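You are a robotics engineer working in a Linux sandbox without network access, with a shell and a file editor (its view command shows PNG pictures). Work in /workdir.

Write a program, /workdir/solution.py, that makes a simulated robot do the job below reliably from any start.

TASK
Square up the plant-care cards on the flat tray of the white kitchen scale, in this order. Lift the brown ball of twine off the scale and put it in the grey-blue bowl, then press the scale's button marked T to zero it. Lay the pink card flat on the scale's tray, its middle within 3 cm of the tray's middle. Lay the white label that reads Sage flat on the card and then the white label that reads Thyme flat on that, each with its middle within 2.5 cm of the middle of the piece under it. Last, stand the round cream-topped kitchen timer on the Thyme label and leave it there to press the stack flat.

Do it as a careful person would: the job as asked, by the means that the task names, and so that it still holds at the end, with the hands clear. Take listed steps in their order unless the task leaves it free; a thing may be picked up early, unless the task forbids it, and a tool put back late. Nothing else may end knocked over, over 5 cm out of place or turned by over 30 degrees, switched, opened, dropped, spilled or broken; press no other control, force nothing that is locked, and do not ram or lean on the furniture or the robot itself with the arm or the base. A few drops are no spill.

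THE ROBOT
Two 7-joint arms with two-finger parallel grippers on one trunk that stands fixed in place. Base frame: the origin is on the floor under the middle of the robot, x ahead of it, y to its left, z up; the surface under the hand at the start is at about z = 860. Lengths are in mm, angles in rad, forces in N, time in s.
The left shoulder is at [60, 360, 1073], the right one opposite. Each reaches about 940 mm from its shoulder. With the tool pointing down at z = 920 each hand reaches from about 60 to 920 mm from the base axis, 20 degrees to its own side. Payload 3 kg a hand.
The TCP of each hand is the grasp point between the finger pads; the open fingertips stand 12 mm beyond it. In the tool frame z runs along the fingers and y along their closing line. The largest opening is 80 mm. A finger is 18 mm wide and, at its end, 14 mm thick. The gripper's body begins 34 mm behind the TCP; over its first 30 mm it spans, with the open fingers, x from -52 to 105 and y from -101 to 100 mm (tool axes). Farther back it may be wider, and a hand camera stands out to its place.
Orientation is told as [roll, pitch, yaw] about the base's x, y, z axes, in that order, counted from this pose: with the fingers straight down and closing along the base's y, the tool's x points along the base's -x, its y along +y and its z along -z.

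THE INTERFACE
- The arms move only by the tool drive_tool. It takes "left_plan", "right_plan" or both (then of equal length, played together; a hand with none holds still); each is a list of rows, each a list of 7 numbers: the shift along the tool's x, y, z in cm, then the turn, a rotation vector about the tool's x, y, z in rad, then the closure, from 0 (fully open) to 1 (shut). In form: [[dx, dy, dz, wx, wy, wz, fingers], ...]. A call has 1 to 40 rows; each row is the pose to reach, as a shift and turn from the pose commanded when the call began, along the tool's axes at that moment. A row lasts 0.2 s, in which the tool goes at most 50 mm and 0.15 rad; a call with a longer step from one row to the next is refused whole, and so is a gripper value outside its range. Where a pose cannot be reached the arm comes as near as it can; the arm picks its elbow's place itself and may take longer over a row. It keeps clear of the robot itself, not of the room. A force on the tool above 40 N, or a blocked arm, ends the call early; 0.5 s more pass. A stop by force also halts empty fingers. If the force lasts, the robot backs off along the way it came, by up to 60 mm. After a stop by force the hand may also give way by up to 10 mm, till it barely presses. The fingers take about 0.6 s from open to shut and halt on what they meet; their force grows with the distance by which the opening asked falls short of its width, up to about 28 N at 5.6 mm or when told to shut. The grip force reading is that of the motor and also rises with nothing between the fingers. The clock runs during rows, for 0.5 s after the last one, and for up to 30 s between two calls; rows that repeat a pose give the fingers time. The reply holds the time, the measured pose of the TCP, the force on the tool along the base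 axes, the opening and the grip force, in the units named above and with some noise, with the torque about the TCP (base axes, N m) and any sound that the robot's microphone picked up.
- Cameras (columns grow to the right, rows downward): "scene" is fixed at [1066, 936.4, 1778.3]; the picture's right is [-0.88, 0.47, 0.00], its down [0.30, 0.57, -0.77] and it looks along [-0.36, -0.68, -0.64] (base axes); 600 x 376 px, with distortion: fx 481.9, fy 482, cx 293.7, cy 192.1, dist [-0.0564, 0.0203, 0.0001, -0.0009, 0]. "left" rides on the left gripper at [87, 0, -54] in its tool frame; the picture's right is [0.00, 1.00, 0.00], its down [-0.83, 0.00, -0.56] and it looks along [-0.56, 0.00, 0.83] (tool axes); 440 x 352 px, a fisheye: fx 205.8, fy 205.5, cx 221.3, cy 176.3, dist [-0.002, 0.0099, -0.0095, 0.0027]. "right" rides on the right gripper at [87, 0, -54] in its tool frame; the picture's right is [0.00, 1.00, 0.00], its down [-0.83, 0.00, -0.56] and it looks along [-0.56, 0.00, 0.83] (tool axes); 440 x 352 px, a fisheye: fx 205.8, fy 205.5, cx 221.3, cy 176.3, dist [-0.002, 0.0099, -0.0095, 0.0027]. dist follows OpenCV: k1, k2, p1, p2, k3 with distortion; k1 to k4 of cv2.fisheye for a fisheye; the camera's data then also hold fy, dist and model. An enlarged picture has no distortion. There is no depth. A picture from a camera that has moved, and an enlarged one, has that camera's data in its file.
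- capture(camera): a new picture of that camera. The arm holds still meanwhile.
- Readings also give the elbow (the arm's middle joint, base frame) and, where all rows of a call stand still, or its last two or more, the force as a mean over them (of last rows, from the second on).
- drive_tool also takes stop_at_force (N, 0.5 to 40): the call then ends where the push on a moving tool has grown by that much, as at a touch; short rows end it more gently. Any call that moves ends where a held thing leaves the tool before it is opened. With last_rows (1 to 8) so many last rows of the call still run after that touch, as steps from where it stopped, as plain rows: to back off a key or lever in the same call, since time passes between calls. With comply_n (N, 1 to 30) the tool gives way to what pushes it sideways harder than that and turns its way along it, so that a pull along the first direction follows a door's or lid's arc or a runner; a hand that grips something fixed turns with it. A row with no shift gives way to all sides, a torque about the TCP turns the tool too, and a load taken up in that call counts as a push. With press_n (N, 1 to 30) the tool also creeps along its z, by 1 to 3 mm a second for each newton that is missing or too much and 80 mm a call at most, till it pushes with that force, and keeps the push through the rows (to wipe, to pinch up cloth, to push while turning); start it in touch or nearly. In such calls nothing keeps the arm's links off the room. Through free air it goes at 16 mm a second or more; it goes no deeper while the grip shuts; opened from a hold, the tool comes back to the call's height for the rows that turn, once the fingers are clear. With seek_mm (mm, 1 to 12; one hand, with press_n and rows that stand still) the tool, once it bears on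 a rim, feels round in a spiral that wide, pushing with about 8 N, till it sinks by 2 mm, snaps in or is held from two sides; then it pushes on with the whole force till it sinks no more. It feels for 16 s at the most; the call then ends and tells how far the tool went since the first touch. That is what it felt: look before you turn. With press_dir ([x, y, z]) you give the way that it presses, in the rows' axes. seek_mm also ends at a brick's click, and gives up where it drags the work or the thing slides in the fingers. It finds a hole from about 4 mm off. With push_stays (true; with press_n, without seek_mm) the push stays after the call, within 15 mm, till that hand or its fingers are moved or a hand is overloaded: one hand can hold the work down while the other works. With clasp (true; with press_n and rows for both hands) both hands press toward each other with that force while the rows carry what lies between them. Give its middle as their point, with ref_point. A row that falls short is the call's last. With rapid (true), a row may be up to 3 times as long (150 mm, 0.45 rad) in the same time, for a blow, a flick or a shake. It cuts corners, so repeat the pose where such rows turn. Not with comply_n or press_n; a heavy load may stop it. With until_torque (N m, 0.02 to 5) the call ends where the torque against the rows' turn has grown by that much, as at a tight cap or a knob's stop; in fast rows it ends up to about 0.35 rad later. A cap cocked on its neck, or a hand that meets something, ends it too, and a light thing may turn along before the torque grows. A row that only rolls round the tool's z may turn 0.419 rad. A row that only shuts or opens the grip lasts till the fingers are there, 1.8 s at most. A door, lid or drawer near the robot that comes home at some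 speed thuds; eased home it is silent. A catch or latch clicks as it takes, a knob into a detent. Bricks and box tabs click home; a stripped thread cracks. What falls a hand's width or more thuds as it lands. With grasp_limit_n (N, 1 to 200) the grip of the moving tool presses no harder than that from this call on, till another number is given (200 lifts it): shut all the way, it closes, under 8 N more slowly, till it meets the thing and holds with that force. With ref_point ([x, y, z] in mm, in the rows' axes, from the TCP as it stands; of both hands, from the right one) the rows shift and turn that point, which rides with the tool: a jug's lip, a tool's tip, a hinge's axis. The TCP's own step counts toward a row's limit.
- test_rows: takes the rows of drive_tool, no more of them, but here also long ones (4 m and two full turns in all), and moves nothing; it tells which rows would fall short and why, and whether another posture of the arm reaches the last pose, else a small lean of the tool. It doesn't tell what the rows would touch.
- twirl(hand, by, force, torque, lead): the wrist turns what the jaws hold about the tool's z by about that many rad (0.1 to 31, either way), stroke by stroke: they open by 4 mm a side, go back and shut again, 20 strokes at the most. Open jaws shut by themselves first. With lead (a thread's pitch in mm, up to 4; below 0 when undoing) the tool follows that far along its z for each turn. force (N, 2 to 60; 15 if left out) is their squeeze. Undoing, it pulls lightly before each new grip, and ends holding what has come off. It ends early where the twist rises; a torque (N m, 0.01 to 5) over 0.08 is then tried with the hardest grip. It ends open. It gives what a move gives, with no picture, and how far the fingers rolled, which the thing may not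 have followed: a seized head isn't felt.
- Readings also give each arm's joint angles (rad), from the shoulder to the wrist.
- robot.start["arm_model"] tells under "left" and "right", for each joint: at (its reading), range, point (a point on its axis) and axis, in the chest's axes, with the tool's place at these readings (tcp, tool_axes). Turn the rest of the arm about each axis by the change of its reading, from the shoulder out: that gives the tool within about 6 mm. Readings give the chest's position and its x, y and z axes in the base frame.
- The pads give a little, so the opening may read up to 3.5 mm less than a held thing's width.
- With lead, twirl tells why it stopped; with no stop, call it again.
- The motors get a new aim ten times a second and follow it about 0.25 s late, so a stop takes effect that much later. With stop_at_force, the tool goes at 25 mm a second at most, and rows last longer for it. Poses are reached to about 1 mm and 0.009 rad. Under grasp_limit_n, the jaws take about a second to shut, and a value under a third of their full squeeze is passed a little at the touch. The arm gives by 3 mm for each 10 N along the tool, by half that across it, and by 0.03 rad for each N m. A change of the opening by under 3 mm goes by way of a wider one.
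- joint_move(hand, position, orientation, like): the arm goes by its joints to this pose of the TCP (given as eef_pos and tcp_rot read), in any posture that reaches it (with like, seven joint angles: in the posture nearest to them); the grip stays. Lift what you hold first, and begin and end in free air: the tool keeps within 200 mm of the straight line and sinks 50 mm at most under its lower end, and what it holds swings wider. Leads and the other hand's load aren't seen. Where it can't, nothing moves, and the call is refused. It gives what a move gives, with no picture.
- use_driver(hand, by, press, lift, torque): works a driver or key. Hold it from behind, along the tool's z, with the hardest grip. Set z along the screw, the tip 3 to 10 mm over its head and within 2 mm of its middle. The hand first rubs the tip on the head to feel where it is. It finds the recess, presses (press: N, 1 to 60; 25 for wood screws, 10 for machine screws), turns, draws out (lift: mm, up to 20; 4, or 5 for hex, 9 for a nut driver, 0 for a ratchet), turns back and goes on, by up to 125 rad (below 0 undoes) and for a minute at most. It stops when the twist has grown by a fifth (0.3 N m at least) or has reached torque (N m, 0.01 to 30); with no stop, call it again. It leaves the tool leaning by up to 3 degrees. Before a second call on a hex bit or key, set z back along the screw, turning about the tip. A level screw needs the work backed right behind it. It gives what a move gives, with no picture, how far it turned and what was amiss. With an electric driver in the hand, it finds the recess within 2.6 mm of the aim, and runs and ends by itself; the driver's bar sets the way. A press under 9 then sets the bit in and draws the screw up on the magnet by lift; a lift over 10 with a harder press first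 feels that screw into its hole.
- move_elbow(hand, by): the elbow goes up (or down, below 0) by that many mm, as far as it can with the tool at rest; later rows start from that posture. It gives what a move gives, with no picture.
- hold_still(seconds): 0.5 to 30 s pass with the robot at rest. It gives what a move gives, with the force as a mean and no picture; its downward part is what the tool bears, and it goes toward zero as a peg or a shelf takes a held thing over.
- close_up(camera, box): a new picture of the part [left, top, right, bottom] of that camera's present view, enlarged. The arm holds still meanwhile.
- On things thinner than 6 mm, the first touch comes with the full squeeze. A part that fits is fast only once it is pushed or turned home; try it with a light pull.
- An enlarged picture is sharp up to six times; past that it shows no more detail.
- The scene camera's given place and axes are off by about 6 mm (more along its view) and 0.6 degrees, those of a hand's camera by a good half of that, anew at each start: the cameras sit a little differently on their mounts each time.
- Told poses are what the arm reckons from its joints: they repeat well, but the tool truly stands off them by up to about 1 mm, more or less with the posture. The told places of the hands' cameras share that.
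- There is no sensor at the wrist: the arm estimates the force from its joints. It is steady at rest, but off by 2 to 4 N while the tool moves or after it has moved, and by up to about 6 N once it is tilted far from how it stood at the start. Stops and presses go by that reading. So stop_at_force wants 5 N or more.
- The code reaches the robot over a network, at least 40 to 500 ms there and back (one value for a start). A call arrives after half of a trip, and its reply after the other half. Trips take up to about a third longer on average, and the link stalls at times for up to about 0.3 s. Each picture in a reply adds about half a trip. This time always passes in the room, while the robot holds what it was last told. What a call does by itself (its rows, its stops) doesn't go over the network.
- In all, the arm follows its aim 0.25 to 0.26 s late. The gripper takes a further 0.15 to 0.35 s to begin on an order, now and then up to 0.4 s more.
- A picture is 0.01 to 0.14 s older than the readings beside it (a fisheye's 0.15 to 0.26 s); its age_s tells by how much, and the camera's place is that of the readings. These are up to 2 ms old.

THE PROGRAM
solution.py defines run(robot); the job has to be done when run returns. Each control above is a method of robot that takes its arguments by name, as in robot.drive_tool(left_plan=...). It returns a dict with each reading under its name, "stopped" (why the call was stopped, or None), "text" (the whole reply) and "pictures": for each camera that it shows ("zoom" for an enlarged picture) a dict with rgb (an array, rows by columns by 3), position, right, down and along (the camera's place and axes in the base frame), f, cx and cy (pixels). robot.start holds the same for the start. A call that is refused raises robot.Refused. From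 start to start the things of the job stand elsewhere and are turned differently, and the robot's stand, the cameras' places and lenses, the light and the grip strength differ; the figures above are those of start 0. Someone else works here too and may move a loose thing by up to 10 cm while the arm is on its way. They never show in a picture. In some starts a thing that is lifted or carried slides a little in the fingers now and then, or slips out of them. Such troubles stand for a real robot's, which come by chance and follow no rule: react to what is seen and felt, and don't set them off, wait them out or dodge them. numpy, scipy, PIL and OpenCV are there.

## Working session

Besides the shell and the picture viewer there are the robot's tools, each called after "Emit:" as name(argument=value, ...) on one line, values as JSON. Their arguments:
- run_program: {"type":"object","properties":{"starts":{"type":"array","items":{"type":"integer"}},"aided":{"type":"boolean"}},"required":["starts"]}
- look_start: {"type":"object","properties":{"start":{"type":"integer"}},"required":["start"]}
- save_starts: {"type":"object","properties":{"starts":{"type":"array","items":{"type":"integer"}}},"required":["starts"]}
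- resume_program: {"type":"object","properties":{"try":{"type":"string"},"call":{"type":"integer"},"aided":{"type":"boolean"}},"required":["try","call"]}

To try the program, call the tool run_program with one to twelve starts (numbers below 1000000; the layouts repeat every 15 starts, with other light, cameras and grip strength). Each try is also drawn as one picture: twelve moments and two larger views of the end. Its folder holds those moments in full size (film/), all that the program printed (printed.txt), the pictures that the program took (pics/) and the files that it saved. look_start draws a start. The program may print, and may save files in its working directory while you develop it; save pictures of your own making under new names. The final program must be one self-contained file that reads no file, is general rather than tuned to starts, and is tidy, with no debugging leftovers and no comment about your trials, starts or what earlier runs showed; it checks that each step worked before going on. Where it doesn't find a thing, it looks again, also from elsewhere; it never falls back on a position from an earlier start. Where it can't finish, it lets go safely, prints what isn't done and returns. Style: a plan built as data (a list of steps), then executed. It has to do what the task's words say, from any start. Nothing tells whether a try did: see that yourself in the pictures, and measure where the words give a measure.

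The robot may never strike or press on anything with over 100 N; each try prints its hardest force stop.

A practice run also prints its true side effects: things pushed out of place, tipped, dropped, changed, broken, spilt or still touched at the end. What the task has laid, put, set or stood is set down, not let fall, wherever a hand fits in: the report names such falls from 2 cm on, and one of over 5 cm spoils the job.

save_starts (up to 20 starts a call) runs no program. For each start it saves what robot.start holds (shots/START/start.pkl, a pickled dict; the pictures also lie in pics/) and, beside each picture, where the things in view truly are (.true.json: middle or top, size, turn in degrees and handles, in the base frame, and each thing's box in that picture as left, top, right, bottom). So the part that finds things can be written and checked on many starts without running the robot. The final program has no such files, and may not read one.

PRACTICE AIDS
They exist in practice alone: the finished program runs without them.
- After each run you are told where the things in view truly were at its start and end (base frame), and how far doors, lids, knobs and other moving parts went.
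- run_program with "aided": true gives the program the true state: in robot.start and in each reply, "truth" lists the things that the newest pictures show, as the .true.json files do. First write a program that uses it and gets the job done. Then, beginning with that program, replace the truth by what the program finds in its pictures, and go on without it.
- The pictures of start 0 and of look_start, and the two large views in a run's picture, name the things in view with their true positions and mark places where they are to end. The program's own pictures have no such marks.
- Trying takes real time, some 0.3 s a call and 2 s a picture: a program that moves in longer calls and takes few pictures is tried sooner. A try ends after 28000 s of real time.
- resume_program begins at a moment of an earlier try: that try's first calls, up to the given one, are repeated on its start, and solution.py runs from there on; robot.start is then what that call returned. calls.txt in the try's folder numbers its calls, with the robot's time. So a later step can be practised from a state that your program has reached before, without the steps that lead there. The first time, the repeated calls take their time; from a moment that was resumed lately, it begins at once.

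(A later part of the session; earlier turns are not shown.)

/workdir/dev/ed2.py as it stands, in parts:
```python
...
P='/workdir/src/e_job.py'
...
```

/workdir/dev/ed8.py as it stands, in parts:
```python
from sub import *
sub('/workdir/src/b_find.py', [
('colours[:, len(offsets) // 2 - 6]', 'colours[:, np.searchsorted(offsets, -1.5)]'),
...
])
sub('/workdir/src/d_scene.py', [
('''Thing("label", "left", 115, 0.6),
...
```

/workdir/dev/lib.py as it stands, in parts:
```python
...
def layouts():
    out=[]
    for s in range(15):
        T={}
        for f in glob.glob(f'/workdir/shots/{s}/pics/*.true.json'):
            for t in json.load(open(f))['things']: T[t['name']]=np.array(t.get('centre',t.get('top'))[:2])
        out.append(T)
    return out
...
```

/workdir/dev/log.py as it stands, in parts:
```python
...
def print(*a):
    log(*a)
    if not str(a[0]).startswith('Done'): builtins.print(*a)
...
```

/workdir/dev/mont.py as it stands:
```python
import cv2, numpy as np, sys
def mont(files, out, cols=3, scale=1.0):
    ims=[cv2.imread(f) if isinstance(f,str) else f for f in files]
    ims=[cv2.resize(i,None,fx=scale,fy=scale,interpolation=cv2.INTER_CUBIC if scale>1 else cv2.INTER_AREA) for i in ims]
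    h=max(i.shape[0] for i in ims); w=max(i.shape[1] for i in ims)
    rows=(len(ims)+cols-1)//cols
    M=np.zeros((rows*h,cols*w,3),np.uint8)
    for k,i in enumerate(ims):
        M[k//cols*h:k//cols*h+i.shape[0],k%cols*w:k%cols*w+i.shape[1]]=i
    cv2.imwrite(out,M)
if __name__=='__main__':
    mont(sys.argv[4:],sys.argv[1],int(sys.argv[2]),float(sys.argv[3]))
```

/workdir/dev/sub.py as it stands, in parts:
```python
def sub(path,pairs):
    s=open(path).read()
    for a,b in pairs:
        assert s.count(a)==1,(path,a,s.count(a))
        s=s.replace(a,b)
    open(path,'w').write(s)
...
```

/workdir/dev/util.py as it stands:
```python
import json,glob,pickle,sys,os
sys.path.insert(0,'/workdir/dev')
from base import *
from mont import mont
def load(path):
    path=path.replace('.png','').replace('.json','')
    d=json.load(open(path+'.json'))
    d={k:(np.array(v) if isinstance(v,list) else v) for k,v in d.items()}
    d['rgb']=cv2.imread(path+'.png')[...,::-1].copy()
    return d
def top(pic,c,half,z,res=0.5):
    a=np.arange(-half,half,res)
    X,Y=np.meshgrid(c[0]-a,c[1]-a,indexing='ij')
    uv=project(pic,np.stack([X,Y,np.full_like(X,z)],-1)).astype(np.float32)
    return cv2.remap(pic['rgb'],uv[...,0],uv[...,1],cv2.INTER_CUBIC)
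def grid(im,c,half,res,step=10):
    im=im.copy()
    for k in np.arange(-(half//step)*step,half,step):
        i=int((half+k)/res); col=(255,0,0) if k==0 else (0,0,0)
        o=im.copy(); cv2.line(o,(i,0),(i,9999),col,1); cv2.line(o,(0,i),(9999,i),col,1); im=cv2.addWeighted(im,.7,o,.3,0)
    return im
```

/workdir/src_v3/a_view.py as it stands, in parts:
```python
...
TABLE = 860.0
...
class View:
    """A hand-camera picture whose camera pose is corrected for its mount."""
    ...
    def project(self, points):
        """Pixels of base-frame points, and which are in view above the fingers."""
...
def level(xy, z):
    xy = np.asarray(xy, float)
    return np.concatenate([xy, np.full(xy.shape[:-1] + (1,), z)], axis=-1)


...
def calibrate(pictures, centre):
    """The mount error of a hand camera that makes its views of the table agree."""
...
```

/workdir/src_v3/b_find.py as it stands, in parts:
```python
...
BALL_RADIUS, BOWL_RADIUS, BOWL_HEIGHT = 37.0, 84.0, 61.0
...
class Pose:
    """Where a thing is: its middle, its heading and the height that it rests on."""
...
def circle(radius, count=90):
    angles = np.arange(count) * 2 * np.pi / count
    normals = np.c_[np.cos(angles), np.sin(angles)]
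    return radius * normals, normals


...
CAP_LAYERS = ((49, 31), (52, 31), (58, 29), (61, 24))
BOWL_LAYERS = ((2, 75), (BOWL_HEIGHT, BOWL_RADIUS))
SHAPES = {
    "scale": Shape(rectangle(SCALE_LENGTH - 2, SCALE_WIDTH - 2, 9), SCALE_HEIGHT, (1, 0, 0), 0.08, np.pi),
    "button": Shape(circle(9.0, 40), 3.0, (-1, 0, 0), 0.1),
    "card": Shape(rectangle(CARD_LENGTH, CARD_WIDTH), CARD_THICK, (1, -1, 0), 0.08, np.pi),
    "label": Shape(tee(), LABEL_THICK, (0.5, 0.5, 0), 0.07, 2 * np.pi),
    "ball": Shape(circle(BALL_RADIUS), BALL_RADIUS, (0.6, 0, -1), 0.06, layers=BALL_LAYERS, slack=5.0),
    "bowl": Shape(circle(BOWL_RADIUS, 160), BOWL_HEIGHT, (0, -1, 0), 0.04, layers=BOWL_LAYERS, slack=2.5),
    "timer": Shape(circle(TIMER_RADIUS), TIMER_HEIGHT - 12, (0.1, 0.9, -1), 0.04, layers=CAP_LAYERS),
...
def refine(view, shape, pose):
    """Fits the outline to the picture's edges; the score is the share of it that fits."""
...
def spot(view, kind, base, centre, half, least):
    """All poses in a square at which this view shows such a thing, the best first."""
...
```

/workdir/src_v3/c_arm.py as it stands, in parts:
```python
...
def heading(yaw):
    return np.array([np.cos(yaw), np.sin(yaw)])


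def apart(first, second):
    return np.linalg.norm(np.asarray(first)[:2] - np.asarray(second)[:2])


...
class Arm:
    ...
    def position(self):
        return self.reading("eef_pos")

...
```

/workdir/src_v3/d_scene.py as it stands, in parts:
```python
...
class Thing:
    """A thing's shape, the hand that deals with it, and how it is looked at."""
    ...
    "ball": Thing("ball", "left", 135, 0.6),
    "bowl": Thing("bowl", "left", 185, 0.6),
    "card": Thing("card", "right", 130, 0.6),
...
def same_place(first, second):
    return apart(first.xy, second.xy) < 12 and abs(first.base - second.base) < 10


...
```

```bash
cd /workdir && cat src/a_view.py src/c_arm.py; cat dev/tbowl.py; cat dev/build.sh; ls; ls tries 2>/dev/null | tail -20
```

```text
"""Squares up the plant-care cards on the kitchen scale.

Lengths are in mm and angles in rad, in the robot's base frame. Things are found by
fitting their outlines to pictures from the hand cameras. PLAN, at the end, lists the
steps; each is checked, and tried again from a fresh look where it did not work.
"""
from contextlib import suppress
from dataclasses import dataclass, replace
from itertools import product
from typing import Callable

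import cv2
import numpy as np
from scipy.optimize import least_squares
from scipy.spatial.transform import Rotation

TABLE = 860.0


# ---------------------------------------------------------------- pictures

class View:
    """A hand-camera picture whose camera pose is corrected for its mount."""

    def __init__(self, picture, mount=np.zeros(6)):
        self.picture = picture
        axes = np.array([picture[k] for k in ("right", "down", "along")], float).T
        self.position = np.array(picture["position"], float) + axes @ mount[:3]
        self.axes = axes @ Rotation.from_rotvec(mount[3:]).as_matrix()
        self.focal = np.array([picture["f"], picture.get("fy", picture["f"])])
        self.centre = np.array([picture["cx"], picture["cy"]])
        self.fisheye = picture.get("model") == "fisheye"
        self.rgb = np.asarray(picture["rgb"], np.float32)

    def project(self, points):
        """Pixels of base-frame points, and which are in view above the fingers."""
        local = (np.asarray(points, float) - self.position) @ self.axes
        flat, depth = local[..., :2], local[..., 2]
        radius = np.linalg.norm(flat, axis=-1) + 1e-9
        angle = np.arctan2(radius, depth)
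        if self.fisheye:
            bend = np.polyval([*self.picture["dist"][::-1], 1.0], angle ** 2)
            scale = angle * bend / radius
        else:
            scale = 1.0 / np.maximum(depth, 1e-3)
        pixels = self.centre + self.focal * flat * scale[..., None]
        inside = np.all((pixels > 1) & (pixels < np.array(self.rgb.shape[1::-1]) - 2), axis=-1)
        return pixels, inside & (angle < 1.03) & (local[..., 1] < 0.26 * depth)

    def sample(self, points):
        """Colours at a 2-D array of points, and which of them are seen."""
        pixels, seen = self.project(points)
        pixels = pixels.clip(-1e4, 1e4).astype(np.float32)
        colours = cv2.remap(self.rgb, pixels[..., 0], pixels[..., 1], cv2.INTER_LINEAR,
                            borderMode=cv2.BORDER_REPLICATE)
        return colours, seen


def level(xy, z):
    xy = np.asarray(xy, float)
    return np.concatenate([xy, np.full(xy.shape[:-1] + (1,), z)], axis=-1)


def grid(centre, half, z, step):
    """Points of a level square; rows run along x and columns along y."""
    offsets = np.arange(-half, half + step / 2, step)
    return level(np.stack(np.meshgrid(offsets, offsets, indexing="ij"), axis=-1) + centre, z)


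def track(first, second, row, col, half=10, reach=14):
    """The cell of the second top-down map that shows the first one's (row, col)."""
    margin = half + reach
    patch = first[row - half:row + half + 1, col - half:col + half + 1]
    area = second[row - margin:row + margin + 1, col - margin:col + margin + 1]
    score = cv2.matchTemplate(area, patch, cv2.TM_CCOEFF_NORMED)
    i, j = np.unravel_index(score.argmax(), score.shape)
    if score[i, j] < 0.7 or not (1 < i < 2 * reach - 1 and 1 < j < 2 * reach - 1):
        return None
    around = score[i - 2:i + 3, j - 2:j + 3].copy()
    around[1:4, 1:4] = -1
    if score[i, j] - around.max() < 0.025:
        return None
    shift = [0.5 * (a - c) / (a - 2 * b + c - 1e-9)
             for a, b, c in (score[i - 1:i + 2, j], score[i, j - 1:j + 2])]
    return row + i - reach + shift[0], col + j - reach + shift[1]


def calibrate(pictures, centre):
    """The mount error of a hand camera that makes its views of the table agree."""
    step = 1.5
    points = grid(centre, 330, TABLE, step)
    views = [View(picture) for picture in pictures]
    maps, usable = [], []
    for view in views:
        colours, seen = view.sample(points)
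        light = np.log(colours.sum(axis=-1) + 30)
        maps.append(cv2.GaussianBlur(light, (0, 0), 0.8) - cv2.GaussianBlur(light, (0, 0), 4))
        seen = cv2.erode(seen.astype(np.uint8), np.ones((21, 21)))
        usable.append(np.pad(seen[25:-25, 25:-25], 25))
    rays, used = [], []
    for home in range(len(views)):
        corners = cv2.goodFeaturesToTrack(maps[home], 200, 0.002, 8, mask=usable[home], blockSize=7)
        for col, row in [] if corners is None else corners[:, 0].astype(int):
            cells = [track(maps[home], other, row, col) if seen[row, col] else None
                     for other, seen in zip(maps, usable)]
            if sum(cell is not None for cell in cells) >= 3:
                used.append([cell is not None for cell in cells])
                spots = [points[0, 0] + step * np.r_[cell or (row, col), 0] for cell in cells]
                rays.append([(spot - v.position) @ v.axes for spot, v in zip(spots, views)])
    if len(rays) < 15:
        return None
    rays, used = np.array(rays), np.array(used)
    share = (used / used.sum(axis=1, keepdims=True))[..., None]
    axes = np.array([view.axes for view in views])
    places = np.array([view.position for view in views])
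    spread = np.array([4, 4, 5, 0.006, 0.006, 0.006])

    def centred(values):
        return (values - (values * share).sum(axis=1, keepdims=True)) * used[..., None]

    def misfit(x):
        shift, turn = np.split(x * spread, 2)
        origins = places + axes @ shift
        along = np.einsum("kij,nkj->nki", axes @ Rotation.from_rotvec(turn).as_matrix(), rays)
        slope = along[..., :2] / along[..., 2:]
        apart = centred(origins[:, :2] + slope * (TABLE + 1 - origins[:, 2:]))
        slope = centred(slope)
        height = -(apart * slope).sum(axis=(1, 2)) / (slope ** 2).sum(axis=(1, 2))
        left_over = (apart + slope * height[:, None, None])[used]
        return np.r_[left_over.ravel(), 0.15 * height, 0.5 * x]

    x = np.zeros(6)
    for tolerance in (2.0, 0.7, 0.3):
        x = least_squares(misfit, x, loss="cauchy", f_scale=tolerance).x
    return x * spread


# ---------------------------------------------------------------- the arms

FINGERTIP = 12.3
CLEAR = TABLE + 115
WRIST_BACK, WRIST_ASIDE, WRIST_REACH = 207.0, 88.0, 708.0
WRIST_ROLL = {"left": (-3.6, 2.06), "right": (-2.06, 3.6)}
DOWNWARD = np.diag([-1.0, 1.0, -1.0])
UP = np.array([0.0, 0.0, 1.0])
# The gripper seen from above, as boxes about the TCP, with the camera toward -x.
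BODY = (((-26, -101), (26, 101)), ((-105, -40), (52, 40)))
OPEN_FINGERS = (((-11, -64), (11, 64)),)


class Trouble(Exception):
    """Something did not go as planned; the step may be tried again."""


@dataclass
class Load:
    """What a hand holds, the least opening that shows it, and the way it came."""
    name: str
    narrowest: float
    way: list


def facing(yaw=0.0, pitch=0.0, roll=0.0):
    """Tool axes: fingers down at no pitch or roll, the camera behind them as seen along yaw."""
    return Rotation.from_euler("xyz", [roll, pitch, yaw]).as_matrix() @ DOWNWARD


def heading(yaw):
    return np.array([np.cos(yaw), np.sin(yaw)])


def apart(first, second):
    return np.linalg.norm(np.asarray(first)[:2] - np.asarray(second)[:2])


def between(first, second, step, turn=0.12):
    """Tool poses from the first (left out) to the second, one for each row."""
    (start, axes), (end, end_axes) = first, second
    spin = Rotation.from_matrix(axes.T @ end_axes).as_rotvec()
    count = int(np.ceil(max(1, np.linalg.norm(end - start) / step, np.linalg.norm(spin) / turn)))
    return [(start + (end - start) * share, axes @ Rotation.from_rotvec(spin * share).as_matrix())
            for share in np.arange(1, count + 1) / count]


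class Arm:
    """One arm, with its gripper and its camera."""

    def __init__(self, robot, hand):
        self.robot, self.hand, self.reply = robot, hand, robot.start
        self.side = 1 if hand == "left" else -1
        self.shoulder = np.add(robot.start["chest position"], robot.start["arm_model"][hand]["point"][1])
        self.closure = 0.0
        self.load = None
        self.mount = np.zeros(6)

    def reading(self, name):
        return np.array(self.reply[f"{self.hand}_{name}"])

    @property
    def position(self):
        return self.reading("eef_pos")

    @property
    def axes(self):
        roll, pitch, yaw = self.reading("tcp_rot")
        return facing(yaw, pitch, roll)

    @property
    def pose(self):
        return self.position, self.axes

    def azimuth(self, xy):
        return np.arctan2(xy[1] - self.shoulder[1], xy[0] - self.shoulder[0])

    def unwound(self, yaw, xy):
        """The same yaw, counted within the wrist's travel at that place."""
        middle = self.azimuth(xy) + np.mean(WRIST_ROLL[self.hand])
        return middle + wrap(yaw - middle)

    def nearest_yaw(self, yaw, xy):
        return np.clip(self.unwound(yaw, xy), *(self.azimuth(xy) + WRIST_ROLL[self.hand]))

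    def overreach(self, position, axes):
        """How far beyond the arm's reach a pose lies; below zero if within it."""
        along, outward = axes[:, 2], np.r_[heading(self.azimuth(position)), 0]
        aside = outward - along * (outward @ along)
        wrist = position - WRIST_BACK * along - WRIST_ASIDE * aside / np.linalg.norm(aside)
        return np.linalg.norm(wrist - self.shoulder) - WRIST_REACH

    def within_reach(self, position, axes):
        """That place, drawn toward the shoulder as far as the arm needs it to be."""
        outward = np.r_[heading(self.azimuth(position)), 0]
        return position - max(0, self.overreach(position, axes)) * outward

    def pointing(self, *positions, turn=0.0):
        """Axes, turned from the line to the shoulder, that lean no more than these places need."""
        for pitch in np.arange(0, -0.7, -0.02):
            axes = facing(self.azimuth(positions[0]), pitch)
            if all(self.overreach(position, axes) < 0 for position in positions):
                break
        return axes @ Rotation.from_euler("z", -turn).as_matrix()

    def rows(self, poses):
        position, axes = self.pose
        return [[*map(float, axes.T @ (place - position) / 10),
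                 *map(float, Rotation.from_matrix(axes.T @ turn).as_rotvec()), self.closure]
                for place, turn in poses]

    def drive(self, poses, **options):
        """Plays the poses as rows, and tells whether the motion was stopped."""
        while poses:
            count = next((k for k, row in enumerate(self.rows(poses[:40]))
                          if np.linalg.norm(row[3:6]) > 2.8), 40)
            plan = {f"{self.hand}_plan": self.rows(poses[:count])}
            self.reply = self.robot.drive_tool(**plan, **options)
            if self.load and self.reading("finger_gap") < self.load.narrowest:
                name, self.load = self.load.name, None
                raise Trouble(f"the {name} slipped out of the fingers")
            if self.reply["stopped"]:
                return True
            poses = poses[count:]
        return False

    def follow(self, waypoints, step=35.0, turn=0.12, **options):
        """Moves through the poses in straight lines."""
        poses = [self.pose]
        for waypoint in waypoints:
            poses += between(poses[-1], waypoint, step, turn)
        if self.drive(poses[1:] + poses[-1:], **options):
            raise Trouble(f"the {self.hand} hand was stopped on its way")

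    def move(self, position, axes=None, **options):
        self.follow([(position, self.axes if axes is None else axes)], **options)

    def settle(self, position, axes):
        """Takes out what is left of the error after a longer move."""
        for _ in range(2):
            if np.linalg.norm(self.position - position) > 0.6:
                self.move(position, axes)

    def travel(self, position, axes):
        """Goes to a pose over the top of everything, turning the way that the wrist allows."""
        ends = self.pose, (position, axes)
        way = [(level(place[:2], max(place[2], CLEAR)), turn) for place, turn in ends]
        yaws = [self.unwound(np.arctan2(-turn[0, 1], turn[1, 1]), place) for place, turn in ends]
        if abs(yaws[1] - yaws[0]) > 2.5:
            way.insert(1, ((way[0][0] + way[1][0]) / 2, facing(np.mean(yaws))))
        self.follow([(self.within_reach(*pose), pose[1]) for pose in way] + [(position, axes)])

    def swing(self, position, axes, like):
        """Goes to a pose by the joints, into the posture nearest to the given one."""
        angles = Rotation.from_matrix(axes @ DOWNWARD).as_euler("xyz")
        self.reply = self.robot.joint_move(hand=self.hand, position=position.tolist(),
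                                           orientation=angles.tolist(), like=list(map(float, like)))
        if self.reply["stopped"]:
            raise Trouble(f"the {self.hand} arm was stopped as it turned over")

    def feel(self, lowest, force=6.0, step=1.0):
        """Sinks gently to a height, and tells whether it touched something on the way."""
        goal = level(self.position[:2], lowest), self.axes
        return self.drive(between(self.pose, goal, step), stop_at_force=force)

    def touch(self, expected, within=5.0):
        """Sinks until it bears on something, which must be at about the expected height."""
        if self.position[2] > expected + within + 3 and self.feel(expected + within, 9.0, 4.0):
            raise Trouble(f"something is in the way under the {self.hand} hand")
        if not self.feel(expected - within - 5):
            raise Trouble(f"the {self.hand} hand found nothing to bear on")

    def preset(self, gap):
        """Sets the opening that the fingers take with the next move."""
        self.closure, self.load = 1 - gap / 80, None

    def release(self, gap):
        self.preset(gap)
        self.drive([self.pose] * 4)

    def grip(self, name, narrowest, widest, force=200.0):
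        """Shuts the fingers on a thing and checks its width."""
        self.preset(0)
        self.drive([self.pose] * 5, grasp_limit_n=force)
        if not narrowest < self.reading("finger_gap") < widest:
            raise Trouble(f"the fingers missed the {name}")
        self.load = Load(name, narrowest, [self.pose])

    def carry(self, waypoints):
        """Moves slowly, so that a load that slips is neither flung nor dragged far."""
        self.follow(waypoints, step=8, turn=0.06)
        self.load.way += waypoints

    def put_back(self):
        """Returns the load to where it was taken."""
        origin, *way = self.load.way
        self.follow(way[::-1], step=8, turn=0.06)
        self.feel(origin[0][2] - 5, step=2)

    def picture(self):
        return self.robot.capture(camera=self.hand)["pictures"][self.hand]

    def view(self):
        return View(self.picture(), self.mount)

    def zoom(self, view, points):
        """An enlarged view of the part of a picture just taken that shows the points."""
        pixels, _ = view.project(points)
        size = np.array(view.rgb.shape[1::-1])
        low = pixels.min(axis=0).clip(0, size - 40)
        box = np.r_[low, pixels.max(axis=0).clip(low + 40, size)].astype(int).tolist()
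        return View(self.robot.close_up(camera=self.hand, box=box)["pictures"]["zoom"], self.mount)
from lib import *
L=layouts(); ims=[]
for s in (116,113):
    d=f'/workdir/runs/028_start{s}'; T=L[s%15]['soaking bowl']
    m=calibrate([load(f) for f in sorted(glob.glob(d+'/pics/*_left.png')) if not f.endswith('000_left.png')][:6],(680,240))
    allp=sorted(glob.glob(d+'/pics/*.png')); zs=[f for f in allp if 'zoom' in f][1:5]
    for f in zs:
        v=View(load(f),m); ps=spot(v,'bowl',TABLE,T,35,0.3)
        print(s,f[-12:-9],[(tuple((p.xy-T).round(0).tolist()),round(float(p.score),2)) for p in ps])
        if ps:
            im=np.ascontiguousarray(v.rgb[...,::-1]).astype(np.uint8); sh=SHAPES['bowl']
            for p,col in ((ps[0],(0,0,255)),(Pose(T),(0,255,0))):
                for q in v.project(level(p.xy+sh.rim(p,v)[0],TABLE+sh.height))[0][::2]: cv2.circle(im,tuple(q.round().astype(int)),1,col,-1)
            ims.append(cv2.resize(im,(330,300)))
mont(ims[:4],'m109.png',4,1)
#!/bin/bash
cd /workdir; cat src/*.py > solution.py; [ "$1" = final ] || cat dev/log.py $@ >> solution.py; python3 -m pyflakes solution.py 2>/dev/null; (cd /tmp; python3 -c "import runpy; runpy.run_path(\"/workdir/solution.py\")"); wc -l solution.py
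dev
pics
runs
shots
solution.py
src
src_v1
src_v2
src_v3
start0
```

```bash
cd /workdir && cat dev/lib.py; cat dev/log.py; ls runs | tail -40; cd dev && python3 tbowl.py
```

```text
from util import *
import time
for f in sorted(glob.glob('/workdir/src/*.py')): exec(open(f).read())
np.set_printoptions(precision=1,suppress=True,linewidth=220)
def layouts():
    out=[]
    for s in range(15):
        T={}
        for f in glob.glob(f'/workdir/shots/{s}/pics/*.true.json'):
            for t in json.load(open(f))['things']: T[t['name']]=np.array(t.get('centre',t.get('top'))[:2])
        out.append(T)
    return out
class Fake:
    start=pickle.load(open('/workdir/shots/0/start.pkl','rb'))


# dev only
np.set_printoptions(precision=1,suppress=True,linewidth=220)
import time as _t, builtins
_f=open('log.txt','w')
def log(*a): builtins.print(*a,file=_f,flush=True)
def print(*a):
    log(*a)
    if not str(a[0]).startswith('Done'): builtins.print(*a)
def _wrap(cls,name,show):
    f=getattr(cls,name)
    def g(self,*a,**k):
        t=_t.process_time()
        try: r=f(self,*a,**k)
        except Exception as e:
            log('   !',name,repr(e)[:200]); raise
        s=show(self,r,a,k)
        if s: log('   ',name,s,f'cpu {_t.process_time()-t:.1f}')
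        return r
    setattr(cls,name,g)
_P=lambda p: p and f'({p.xy[0]:.1f},{p.xy[1]:.1f}) yaw {np.degrees(p.yaw):.1f} base {p.base:.0f} s {p.score:.2f}'
_wrap(Scene,'inspect',lambda s,r,a,k:f"{a[0]} lead {_P(a[1])} -> {_P(r[0])} t {s.arms[THINGS[a[0]].hand].reply['t']}")
_wrap(Scene,'table_edge',lambda s,r,a,k:_P(r))
_wrap(Scene,'survey',lambda s,r,a,k:str([(m.mount*[1,1,1,1e3,1e3,1e3]) for m in s.arms.values()]))
_wrap(Job,'stroke',lambda s,r,a,k:f"{a} F {s.arms['right'].reading('wrist_force')}")
_wrap(Job,'label_way',lambda s,r,a,k:str([p for p,_ in r]).replace('array',''))
_wrap(Job,'label_grip',lambda s,r,a,k:str(r))
_wrap(Arm,'grip',lambda s,r,a,k:f"{a[0]} gap {s.reading('finger_gap')} f {s.reading('finger_force')} at {s.position} t {s.reply['t']}")
_wrap(Arm,'touch',lambda s,r,a,k:f"exp {a[0]:.1f} at {s.position} gap {s.reading('finger_gap')} t {s.reply['t']}")
_wrap(Arm,'swing',lambda s,r,a,k:f"{s.position} {np.round(s.reading('joint angles'),2).tolist()}")
_drive=Arm.drive
def drive(self,poses,**k):
    try: return _drive(self,poses,**k)
    finally:
        r=self.reply; err=np.linalg.norm(self.position-poses[-1][0]); ang=np.linalg.norm(Rotation.from_matrix(self.axes.T@poses[-1][1]).as_rotvec())
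        heard=[l for l in r['text'].split('\n') if 'heard' in l]
        if (r['stopped'] and 'as much as was asked' not in r['stopped']) or (r['stopped'] and k.get('stop_at_force',0)>8) or (not r['stopped'] and (err>3 or ang>.02)) or heard:
            log('    drive',self.hand,'t',r['t'],self.position,'goal',poses[-1][0],f'ang {ang:.3f}','gap',self.reading('finger_gap'),'F',self.reading('wrist_force'),(r['stopped'] or '')[:150],heard)
Arm.drive=drive
_refine=refine
def refine(view,shape,pose):
    r=_refine(view,shape,pose)
    if __import__('sys')._getframe(1).f_code.co_name=='confirm': log('    confirm',_P(pose),'->',_P(r))
    return r
_run=run
def run(robot):
    t=_t.time()
    try: _run(robot)
    finally: log('real',round(_t.time()-t),'cpu',round(_t.process_time()))
021_start61
021_start62
021_start63
021_start64
021_start65
021_start66
021_start67
021_start68
021_start69
021_start72
021_start73
022_start72
023_start72
024_start0
025_start100
025_start101
025_start102
025_start103
025_start104
025_start105
025_start106
025_start107
025_start108
025_start109
025_start110
025_start111
026_start110
027_start110
028_start112
028_start113
028_start114
028_start115
028_start116
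028_start117
028_start118
028_start119
028_start120
028_start121
028_start122
028_start123
116 047 [((-23.0, 8.0), 0.57), ((-3.0, 0.0), 0.53), ((6.0, 1.0), 0.51), ((-22.0, -5.0), 0.47)]
116 051 []
116 069 [((2.0, 1.0), 0.81), ((-16.0, 3.0), 0.69), ((-6.0, -3.0), 0.62)]
116 072 []
113 044 [((2.0, 1.0), 1.0)]
113 048 []
113 067 [((2.0, 0.0), 1.0)]
113 070 []
```

```bash
cd /workdir; cat dev/sub.py; ls dev; head -40 runs/028_start116/calls.txt | cut -c1-200; ls runs/028_start116/pics | head -50
```

```text
def sub(path,pairs):
    s=open(path).read()
    for a,b in pairs:
        assert s.count(a)==1,(path,a,s.count(a))
        s=s.replace(a,b)
    open(path,'w').write(s)
def block(path,a,b,new):
    s=open(path).read(); i=s.index(a); j=s.index(b,i) if b else len(s)
    open(path,'w').write(s[:i]+new+s[j:])
an7.py
base.py
build.sh
d1.py
drop.py
e1.py
e2.py
e3.py
e4.py
e5.py
e6.py
e7.py
ed1.py
ed10.py
ed2.py
ed3.py
ed4.py
ed5.py
ed6.py
ed7.py
ed8.py
ed9.py
ends025.png
ends028.png
k1.py
lib.py
log.py
m1.png
m109.png
m2.png
mont.py
mounts.pkl
off.py
p1.py
s1.py
sub.py
t109.py
tbowl.py
tmoved.py
ttimer.pkl
ttimer.py
util.py
v1.py
v10.py
v2.py
v3.py
v4.py
v5.py
v6.py
v7.py
v8.py
v9.py
x1.py
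1 2.5 s drive_tool
2 4.5 s drive_tool
3 4.8 s capture
4 8.2 s drive_tool
5 8.4 s capture
6 13.4 s drive_tool
7 13.7 s capture
8 17.0 s drive_tool
9 17.3 s capture
10 19.8 s drive_tool
11 20.2 s capture
12 22.5 s drive_tool
13 22.9 s capture
14 26.7 s drive_tool
15 29.4 s drive_tool
16 29.7 s capture
17 33.0 s drive_tool
18 33.3 s capture
19 38.2 s drive_tool
20 38.5 s capture
21 41.9 s drive_tool
22 42.1 s capture
23 44.7 s drive_tool
24 45.0 s capture
25 47.3 s drive_tool
26 47.6 s capture
27 60.8 s drive_tool
28 61.1 s capture
29 61.6 s close_up
30 64.4 s drive_tool
31 64.7 s capture
32 66.7 s drive_tool
33 67.0 s capture
34 72.4 s drive_tool
35 76.0 s drive_tool
36 76.2 s capture
37 76.7 s close_up
38 81.8 s drive_tool
39 82.2 s capture
40 82.7 s close_up
000_left.json
000_left.png
000_right.json
000_right.png
000_scene.json
000_scene.png
003_left.json
003_left.png
006_left.json
006_left.png
009_left.json
009_left.png
011_left.json
011_left.png
014_left.json
014_left.png
016_left.json
016_left.png
020_right.json
020_right.png
023_right.json
023_right.png
026_right.json
026_right.png
028_right.json
028_right.png
031_right.json
031_right.png
033_right.json
033_right.png
036_right.json
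036_right.png
037_zoom.json
037_zoom.png
039_right.json
039_right.png
042_right.json
042_right.png
046_left.json
046_left.png
047_zoom.json
047_zoom.png
050_left.json
050_left.png
051_zoom.json
051_zoom.png
053_left.json
053_left.png
060_left.json
060_left.png
```

```bash
cd /workdir/dev && cat > tbowl2.py <<'E'
from lib import *
from multiprocessing import Pool
L=layouts()
def one(d):
    s=int(d.split('start')[-1]); T=L[s%15]['soaking bowl']
    lefts=[f for f in sorted(glob.glob(d+'/pics/*_left.png')) if not f.endswith('000_left.png')]
    if len(lefts)<8: return None
    m=calibrate([load(f) for f in lefts[:6]],(680,240))
    if m is None: return None
    out=[]
    for f in sorted(glob.glob(d+'/pics/*_zoom.png')):
        n=int(os.path.basename(f)[:3]); w=f'{d}/pics/{n-1:03d}_left.png'
        if not os.path.exists(w): continue
        p=load(f); v=View(p,m)
        ring=T+circle(84)[0]; px,seen=v.project(level(ring,TABLE+61))
        h=v.position[2]-TABLE
        if seen.mean()>0.75 and h>215: out.append((f,w))
    return d,s,T,m,out,lefts[:6]
if __name__=='__main__':
    import os
    ds=[d for d in sorted(glob.glob('/workdir/runs/0*')) if int(d.split('/')[-1][:3]) in (12,13,14,21,25,28)]
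    with Pool(4) as P: R=[r for r in P.map(one,ds) if r]
    pickle.dump(R,open('tbowl.pkl','wb'))
    print(len(R),[len(r[4]) for r in R])
E
sed -i 's/^from lib import \*/from lib import *\nimport os/' tbowl2.py; nproc; time python3 tbowl2.py
```

```text
2
63 [1, 1, 1, 1, 1, 1, 1, 1, 1, 1, 1, 1, 1, 1, 1, 2, 12, 2, 2, 2, 2, 2, 2, 2, 2, 2, 2, 3, 2, 2, 2, 2, 2, 2, 2, 2, 2, 2, 3, 2, 2, 3, 2, 2, 2, 2, 2, 2, 2, 2, 2, 2, 2, 1, 2, 2, 1, 1, 2, 2, 1, 2, 1]
real	0m26.169s
user	0m38.644s
sys	0m2.928s
```

```bash
cd /workdir/dev && cat > tbowl3.py <<'E'
from lib import *
import os
R=pickle.load(open('tbowl.pkl','rb'))
items=[(d[-12:],T,View(load(f),m)) for d,s,T,m,out,_ in R for f,w in out[:2]]
# colours just inside / outside of the true outline
sh=SHAPES['bowl']
tones={'g':(0,-1,0),'r':(-1,0,0),'b-r':(-1,0,1),'b-g':(0,-1,1),'mix':(-1,0,.5),'mix2':(0,-1,.5),'b':(0,0,-1)}
for name,t in tones.items():
    SHAPES['bowl']=replace(sh,tone=t)
    sc=[];er=[];sec=[]
    for tag,T,v in items:
        ps=spot(v,'bowl',TABLE,T,35,0.2)
        if not ps: sc.append(0);er.append(99);sec.append(0);continue
        sc.append(ps[0].score);er.append(apart(ps[0].xy,T)); sec.append(max([p.score for p in ps if apart(p.xy,T)>9]+[0]))
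    sc,er,sec=map(np.array,(sc,er,sec))
    print(name,len(sc),'score pct',np.percentile(sc,[0,5,25,50]).round(2).tolist(),'err>6',[(items[i][0],round(er[i]),round(sc[i],2)) for i in np.where(er>6)[0]][:8],'wrong-best pct',np.percentile(sec,[50,90,100]).round(2).tolist(),flush=True)
E
time python3 tbowl3.py
```

```text
g 106 score pct [0.57, 0.8, 0.84, 0.87] err>6 [('028_start116', 24, np.float64(0.57))] wrong-best pct [0.36, 0.58, 0.69]
r 106 score pct [0.73, 0.81, 0.84, 0.87] err>6 [('028_start116', 25, np.float64(0.73))] wrong-best pct [0.44, 0.62, 0.73]
b-r 106 score pct [0.41, 0.46, 0.58, 0.67] err>6 [] wrong-best pct [0.0, 0.22, 0.32]
b-g 106 score pct [0.0, 0.0, 0.28, 0.33] err>6 [('s/012_start5', 99, np.float64(0.0)), ('/013_start23', 99, np.float64(0.0)), ('s/013_start7', 99, np.float64(0.0)), ('/014_start35', 99, np.float64(0.0)), ('/014_start37', 99, np.float64(0.0)), ('/014_start37', 99, np.float64(0.0)), ('/014_start38', 99, np.float64(0.0)), ('/014_start38', 8, np.float64(0.2))] wrong-best pct [0.0, 0.0, 0.2]
mix 106 score pct [0.52, 0.79, 0.82, 0.86] err>6 [] wrong-best pct [0.0, 0.39, 0.51]
mix2 106 score pct [0.51, 0.8, 0.83, 0.86] err>6 [] wrong-best pct [0.0, 0.35, 0.44]
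b 106 score pct [0.61, 0.78, 0.82, 0.85] err>6 [('028_start116', 22, np.float64(0.61))] wrong-best pct [0.41, 0.58, 0.73]
real	1m9.124s
user	0m53.690s
sys	0m3.826s
```

```bash
cd /workdir/dev && cat > tbowl4.py <<'E'
from lib import *
R=pickle.load(open('tbowl.pkl','rb'))
sh=SHAPES['bowl']
ims=[]
for d,s,T,m,out,six in R:
    if s!=116: continue
    for f,w in out[:2]:
        v=View(load(f),m)
        for t in ((0,-1,0),(-1,0,.5),(0,-1,.5),(-1,0,.7),(-.5,-.5,.6),(-1,0,1)):
            SHAPES['bowl']=replace(sh,tone=t)
            ps=spot(v,'bowl',TABLE,T,35,0.2)
            print(f[-12:],t,[(tuple((p.xy-T).round(0).tolist()),round(float(p.score),2)) for p in ps])
        ims.append(cv2.resize(np.ascontiguousarray(v.rgb[...,::-1]).astype(np.uint8),(440,400)))
mont(ims,'m109.png',2,1)
E
python3 tbowl4.py; grep -n "def mont" -A8 util.py
```

```text
047_zoom.png (0, -1, 0) [((-23.0, 8.0), 0.57), ((-3.0, 0.0), 0.53), ((6.0, 1.0), 0.51), ((-22.0, -5.0), 0.47)]
047_zoom.png (-1, 0, 0.5) [((2.0, -1.0), 0.53), ((-21.0, -1.0), 0.4)]
047_zoom.png (0, -1, 0.5) [((2.0, 1.0), 0.51), ((-11.0, -9.0), 0.33), ((-19.0, 2.0), 0.25)]
047_zoom.png (-1, 0, 0.7) [((4.0, -1.0), 0.66), ((-13.0, -2.0), 0.27)]
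047_zoom.png (-0.5, -0.5, 0.6) [((2.0, 1.0), 0.49), ((-21.0, 1.0), 0.24)]
047_zoom.png (-1, 0, 1) [((3.0, 2.0), 0.56)]
069_zoom.png (0, -1, 0) [((2.0, 1.0), 0.81), ((-16.0, 3.0), 0.69), ((-6.0, -3.0), 0.62)]
069_zoom.png (-1, 0, 0.5) [((2.0, 1.0), 0.81), ((-16.0, 4.0), 0.47)]
069_zoom.png (0, -1, 0.5) [((2.0, 1.0), 0.82), ((-15.0, 2.0), 0.39)]
069_zoom.png (-1, 0, 0.7) [((3.0, -1.0), 0.79), ((-15.0, -3.0), 0.36)]
069_zoom.png (-0.5, -0.5, 0.6) [((2.0, 1.0), 0.83), ((-16.0, 2.0), 0.31)]
069_zoom.png (-1, 0, 1) [((3.0, 1.0), 0.75), ((-14.0, -8.0), 0.24), ((-20.0, 23.0), 0.24), ((-17.0, 7.0), 0.24)]
```

View /workdir/dev/m109.png

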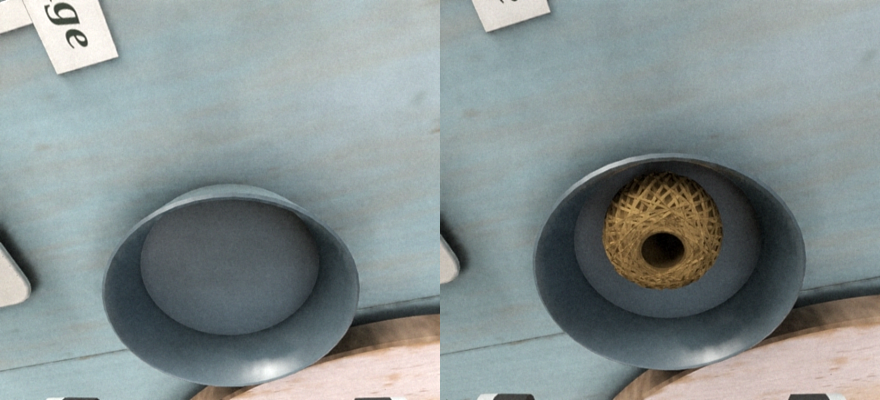

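```bash
cd /workdir/dev && cat > tbowl5.py <<'E'
from lib import *
from multiprocessing import Pool
R=pickle.load(open('tbowl.pkl','rb'))
items=[(d[-8:],T,View(load(f),m)) for d,s,T,m,out,_ in R for f,w in out[:2]]
sh=SHAPES['bowl']
V={'rim g':replace(sh,layers=()),
   'rim mix':replace(sh,layers=(),tone=(-1,0,.5)),
   'rim mix2':replace(sh,layers=(),tone=(0,-1,.5)),
   'rim mix3':replace(sh,layers=(),tone=(-.5,-.5,.4)),
   'sil mix3':replace(sh,tone=(-.5,-.5,.4)),
   'sil .7':replace(sh,tone=(-1,0,.7)),
}
def one(name):
    SHAPES['bowl']=V[name]
    sc=[];er=[];sec=[]
    for tag,T,v in items:
        ps=spot(v,'bowl',TABLE,T,35,0.2)
        if not ps: sc.append(0);er.append(99);sec.append(0);continue
        sc.append(ps[0].score);er.append(apart(ps[0].xy,T)); sec.append(max([p.score for p in ps if apart(p.xy,T)>9]+[0]))
    sc,er,sec=map(np.array,(sc,er,sec))
    return name,'score pct',np.percentile(sc,[0,5,25,50]).round(2).tolist(),'err',np.percentile(er,[50,90,100]).round(1).tolist(),'wrong-best pct',np.percentile(sec,[50,90,100]).round(2).tolist(),'min margin',round(float((sc-sec).min()),2)
with Pool(2) as P:
    for r in P.imap(one,V): print(*r,flush=True)
E
time python3 tbowl5.py
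```

```text
rim g score pct [0.73, 0.8, 0.84, 0.87] err [1.8, 2.7, 3.4] wrong-best pct [0.36, 0.59, 0.69] min margin 0.12
rim mix score pct [0.74, 0.79, 0.83, 0.86] err [1.8, 2.7, 3.4] wrong-best pct [0.0, 0.38, 0.51] min margin 0.33
rim mix2 score pct [0.68, 0.8, 0.83, 0.86] err [1.8, 2.7, 3.4] wrong-best pct [0.0, 0.35, 0.44] min margin 0.38
rim mix3 score pct [0.7, 0.8, 0.84, 0.87] err [1.8, 2.7, 3.4] wrong-best pct [0.0, 0.37, 0.51] min margin 0.31
sil mix3 score pct [0.53, 0.8, 0.84, 0.87] err [1.8, 2.7, 3.4] wrong-best pct [0.0, 0.37, 0.51] min margin 0.17
sil .7 score pct [0.66, 0.78, 0.82, 0.86] err [1.7, 2.8, 3.7] wrong-best pct [0.0, 0.31, 0.46] min margin 0.34
real	0m30.960s
user	0m43.760s
sys	0m2.897s
```

```bash
cd /workdir/dev && cat > tbowl6.py <<'E'
from lib import *
from multiprocessing import Pool
import os
R=pickle.load(open('tbowl.pkl','rb'))
sh=SHAPES['bowl']
V={'old':sh,
   'rim mix':replace(sh,layers=(),tone=(-1,0,.5)),
   'rim mix2':replace(sh,layers=(),tone=(0,-1,.5)),
}
def one(name):
    SHAPES['bowl']=V[name]
    er=[];mar=[];conf=[];cerr=[];moved=[]
    for d,s,T,m,out,six in R:
        poses=[p for f in six for p in spot(View(load(f),m),'bowl',TABLE,(720,220),330,0.35)]
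        leads=[replace(p,score=p.score+sum(2*o.score**3 for o in poses if same_place(p,o))) for p in poses]
        leads.sort(key=lambda p:-p.score)
        er.append(apart(leads[0].xy,T) if leads else 999)
        mar.append((leads[0].score-max([p.score for p in leads if apart(p.xy,T)>15]+[0])) if leads else -9)
        # wide pictures from just above the bowl (ball in hand)
        for f in sorted(glob.glob(d+'/pics/*_left.png'))[7:14]:
            v=View(load(f),m)
            if v.position[2]-TABLE<185 and apart(v.position,T)<110 and v.position[2]-TABLE>160 and not os.path.exists(f'{d}/pics/{int(os.path.basename(f)[:3])+1:03d}_zoom.png'):
                r=refine(v,SHAPES['bowl'],Pose(T+[1.5,0.5])); conf.append(r.score); cerr.append(apart(r.xy,T))
                for a in np.arange(0,6.2,1.05):
                    for dist in (30,55):
                        q=Pose(T+dist*heading(a)); r=refine(v,SHAPES['bowl'],q)
                        moved.append(r.score>=0.3 and apart(r.xy,q.xy)<=12)
                break
    er,mar,conf,cerr=map(np.array,(er,mar,conf,cerr))
    return name,'lead err',np.percentile(er,[50,90,100]).round(1).tolist(),[(R[i][0][-8:],round(er[i])) for i in np.where(er>10)[0]],'margin',np.percentile(mar,[0,5,50]).round(2).tolist(),'| confirm',len(conf),np.percentile(conf,[0,5,50]).round(2).tolist(),'err',cerr.max().round(1),'false ok',np.mean(moved).round(3)
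with Pool(2) as P:
    for r in P.imap(one,V): print(*r,flush=True)
E
time python3 tbowl6.py
```

```text
old lead err [3.2, 15.1, 257.5] [('2_start1', 14), ('2_start4', 16), ('_start11', 14), ('_start34', 17), ('_start36', 14), ('_start41', 15), ('_start64', 257), ('start102', 29), ('start105', 10), ('start109', 24), ('start116', 40)] margin [0.0, 0.0, 1.29] | confirm 58 [0.51, 0.54, 0.57] err 3.4 false ok 0.063
rim mix lead err [1.3, 3.4, 4.5] [] margin [0.73, 1.02, 2.64] | confirm 58 [0.5, 0.55, 0.58] err 3.2 false ok 0.004
rim mix2 lead err [0.9, 2.2, 3.8] [] margin [0.77, 1.6, 2.29] | confirm 58 [0.49, 0.54, 0.57] err 3.3 false ok 0.006
real	3m18.924s
user	5m8.566s
sys	0m13.124s
```

```bash
cd /workdir && python3 - <<'E'
import sys; sys.path.insert(0,'dev')
from sub import sub
sub('src/b_find.py',[
 ('BOWL_LAYERS = ((2, 75), (BOWL_HEIGHT, BOWL_RADIUS))\n',''),
 ('BOWL_HEIGHT, (0, -1, 0), 0.04, layers=BOWL_LAYERS, slack=2.5)','BOWL_HEIGHT, (0, -1, 0.5), 0.04, slack=2.5)')])
sub('src/d_scene.py',[('Thing("bowl", "left", 185, 0.6)','Thing("bowl", "left", 185, 0.55)')])
E
dev/build.sh final && md5sum solution.py && diff -r src src_v3
```

```text
1197 solution.py
7da59d7d8ea8d0ca3db4310448f80635  solution.py
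diff -r src/b_find.py src_v3/b_find.py
110a111
> BOWL_LAYERS = ((2, 75), (BOWL_HEIGHT, BOWL_RADIUS))
117c118
<     "bowl": Shape(circle(BOWL_RADIUS, 160), BOWL_HEIGHT, (0, -1, 0.5), 0.04, slack=2.5),
---
>     "bowl": Shape(circle(BOWL_RADIUS, 160), BOWL_HEIGHT, (0, -1, 0), 0.04, layers=BOWL_LAYERS, slack=2.5),
diff -r src/d_scene.py src_v3/d_scene.py
17c17
<     "bowl": Thing("bowl", "left", 185, 0.55),
---
>     "bowl": Thing("bowl", "left", 185, 0.6),
```

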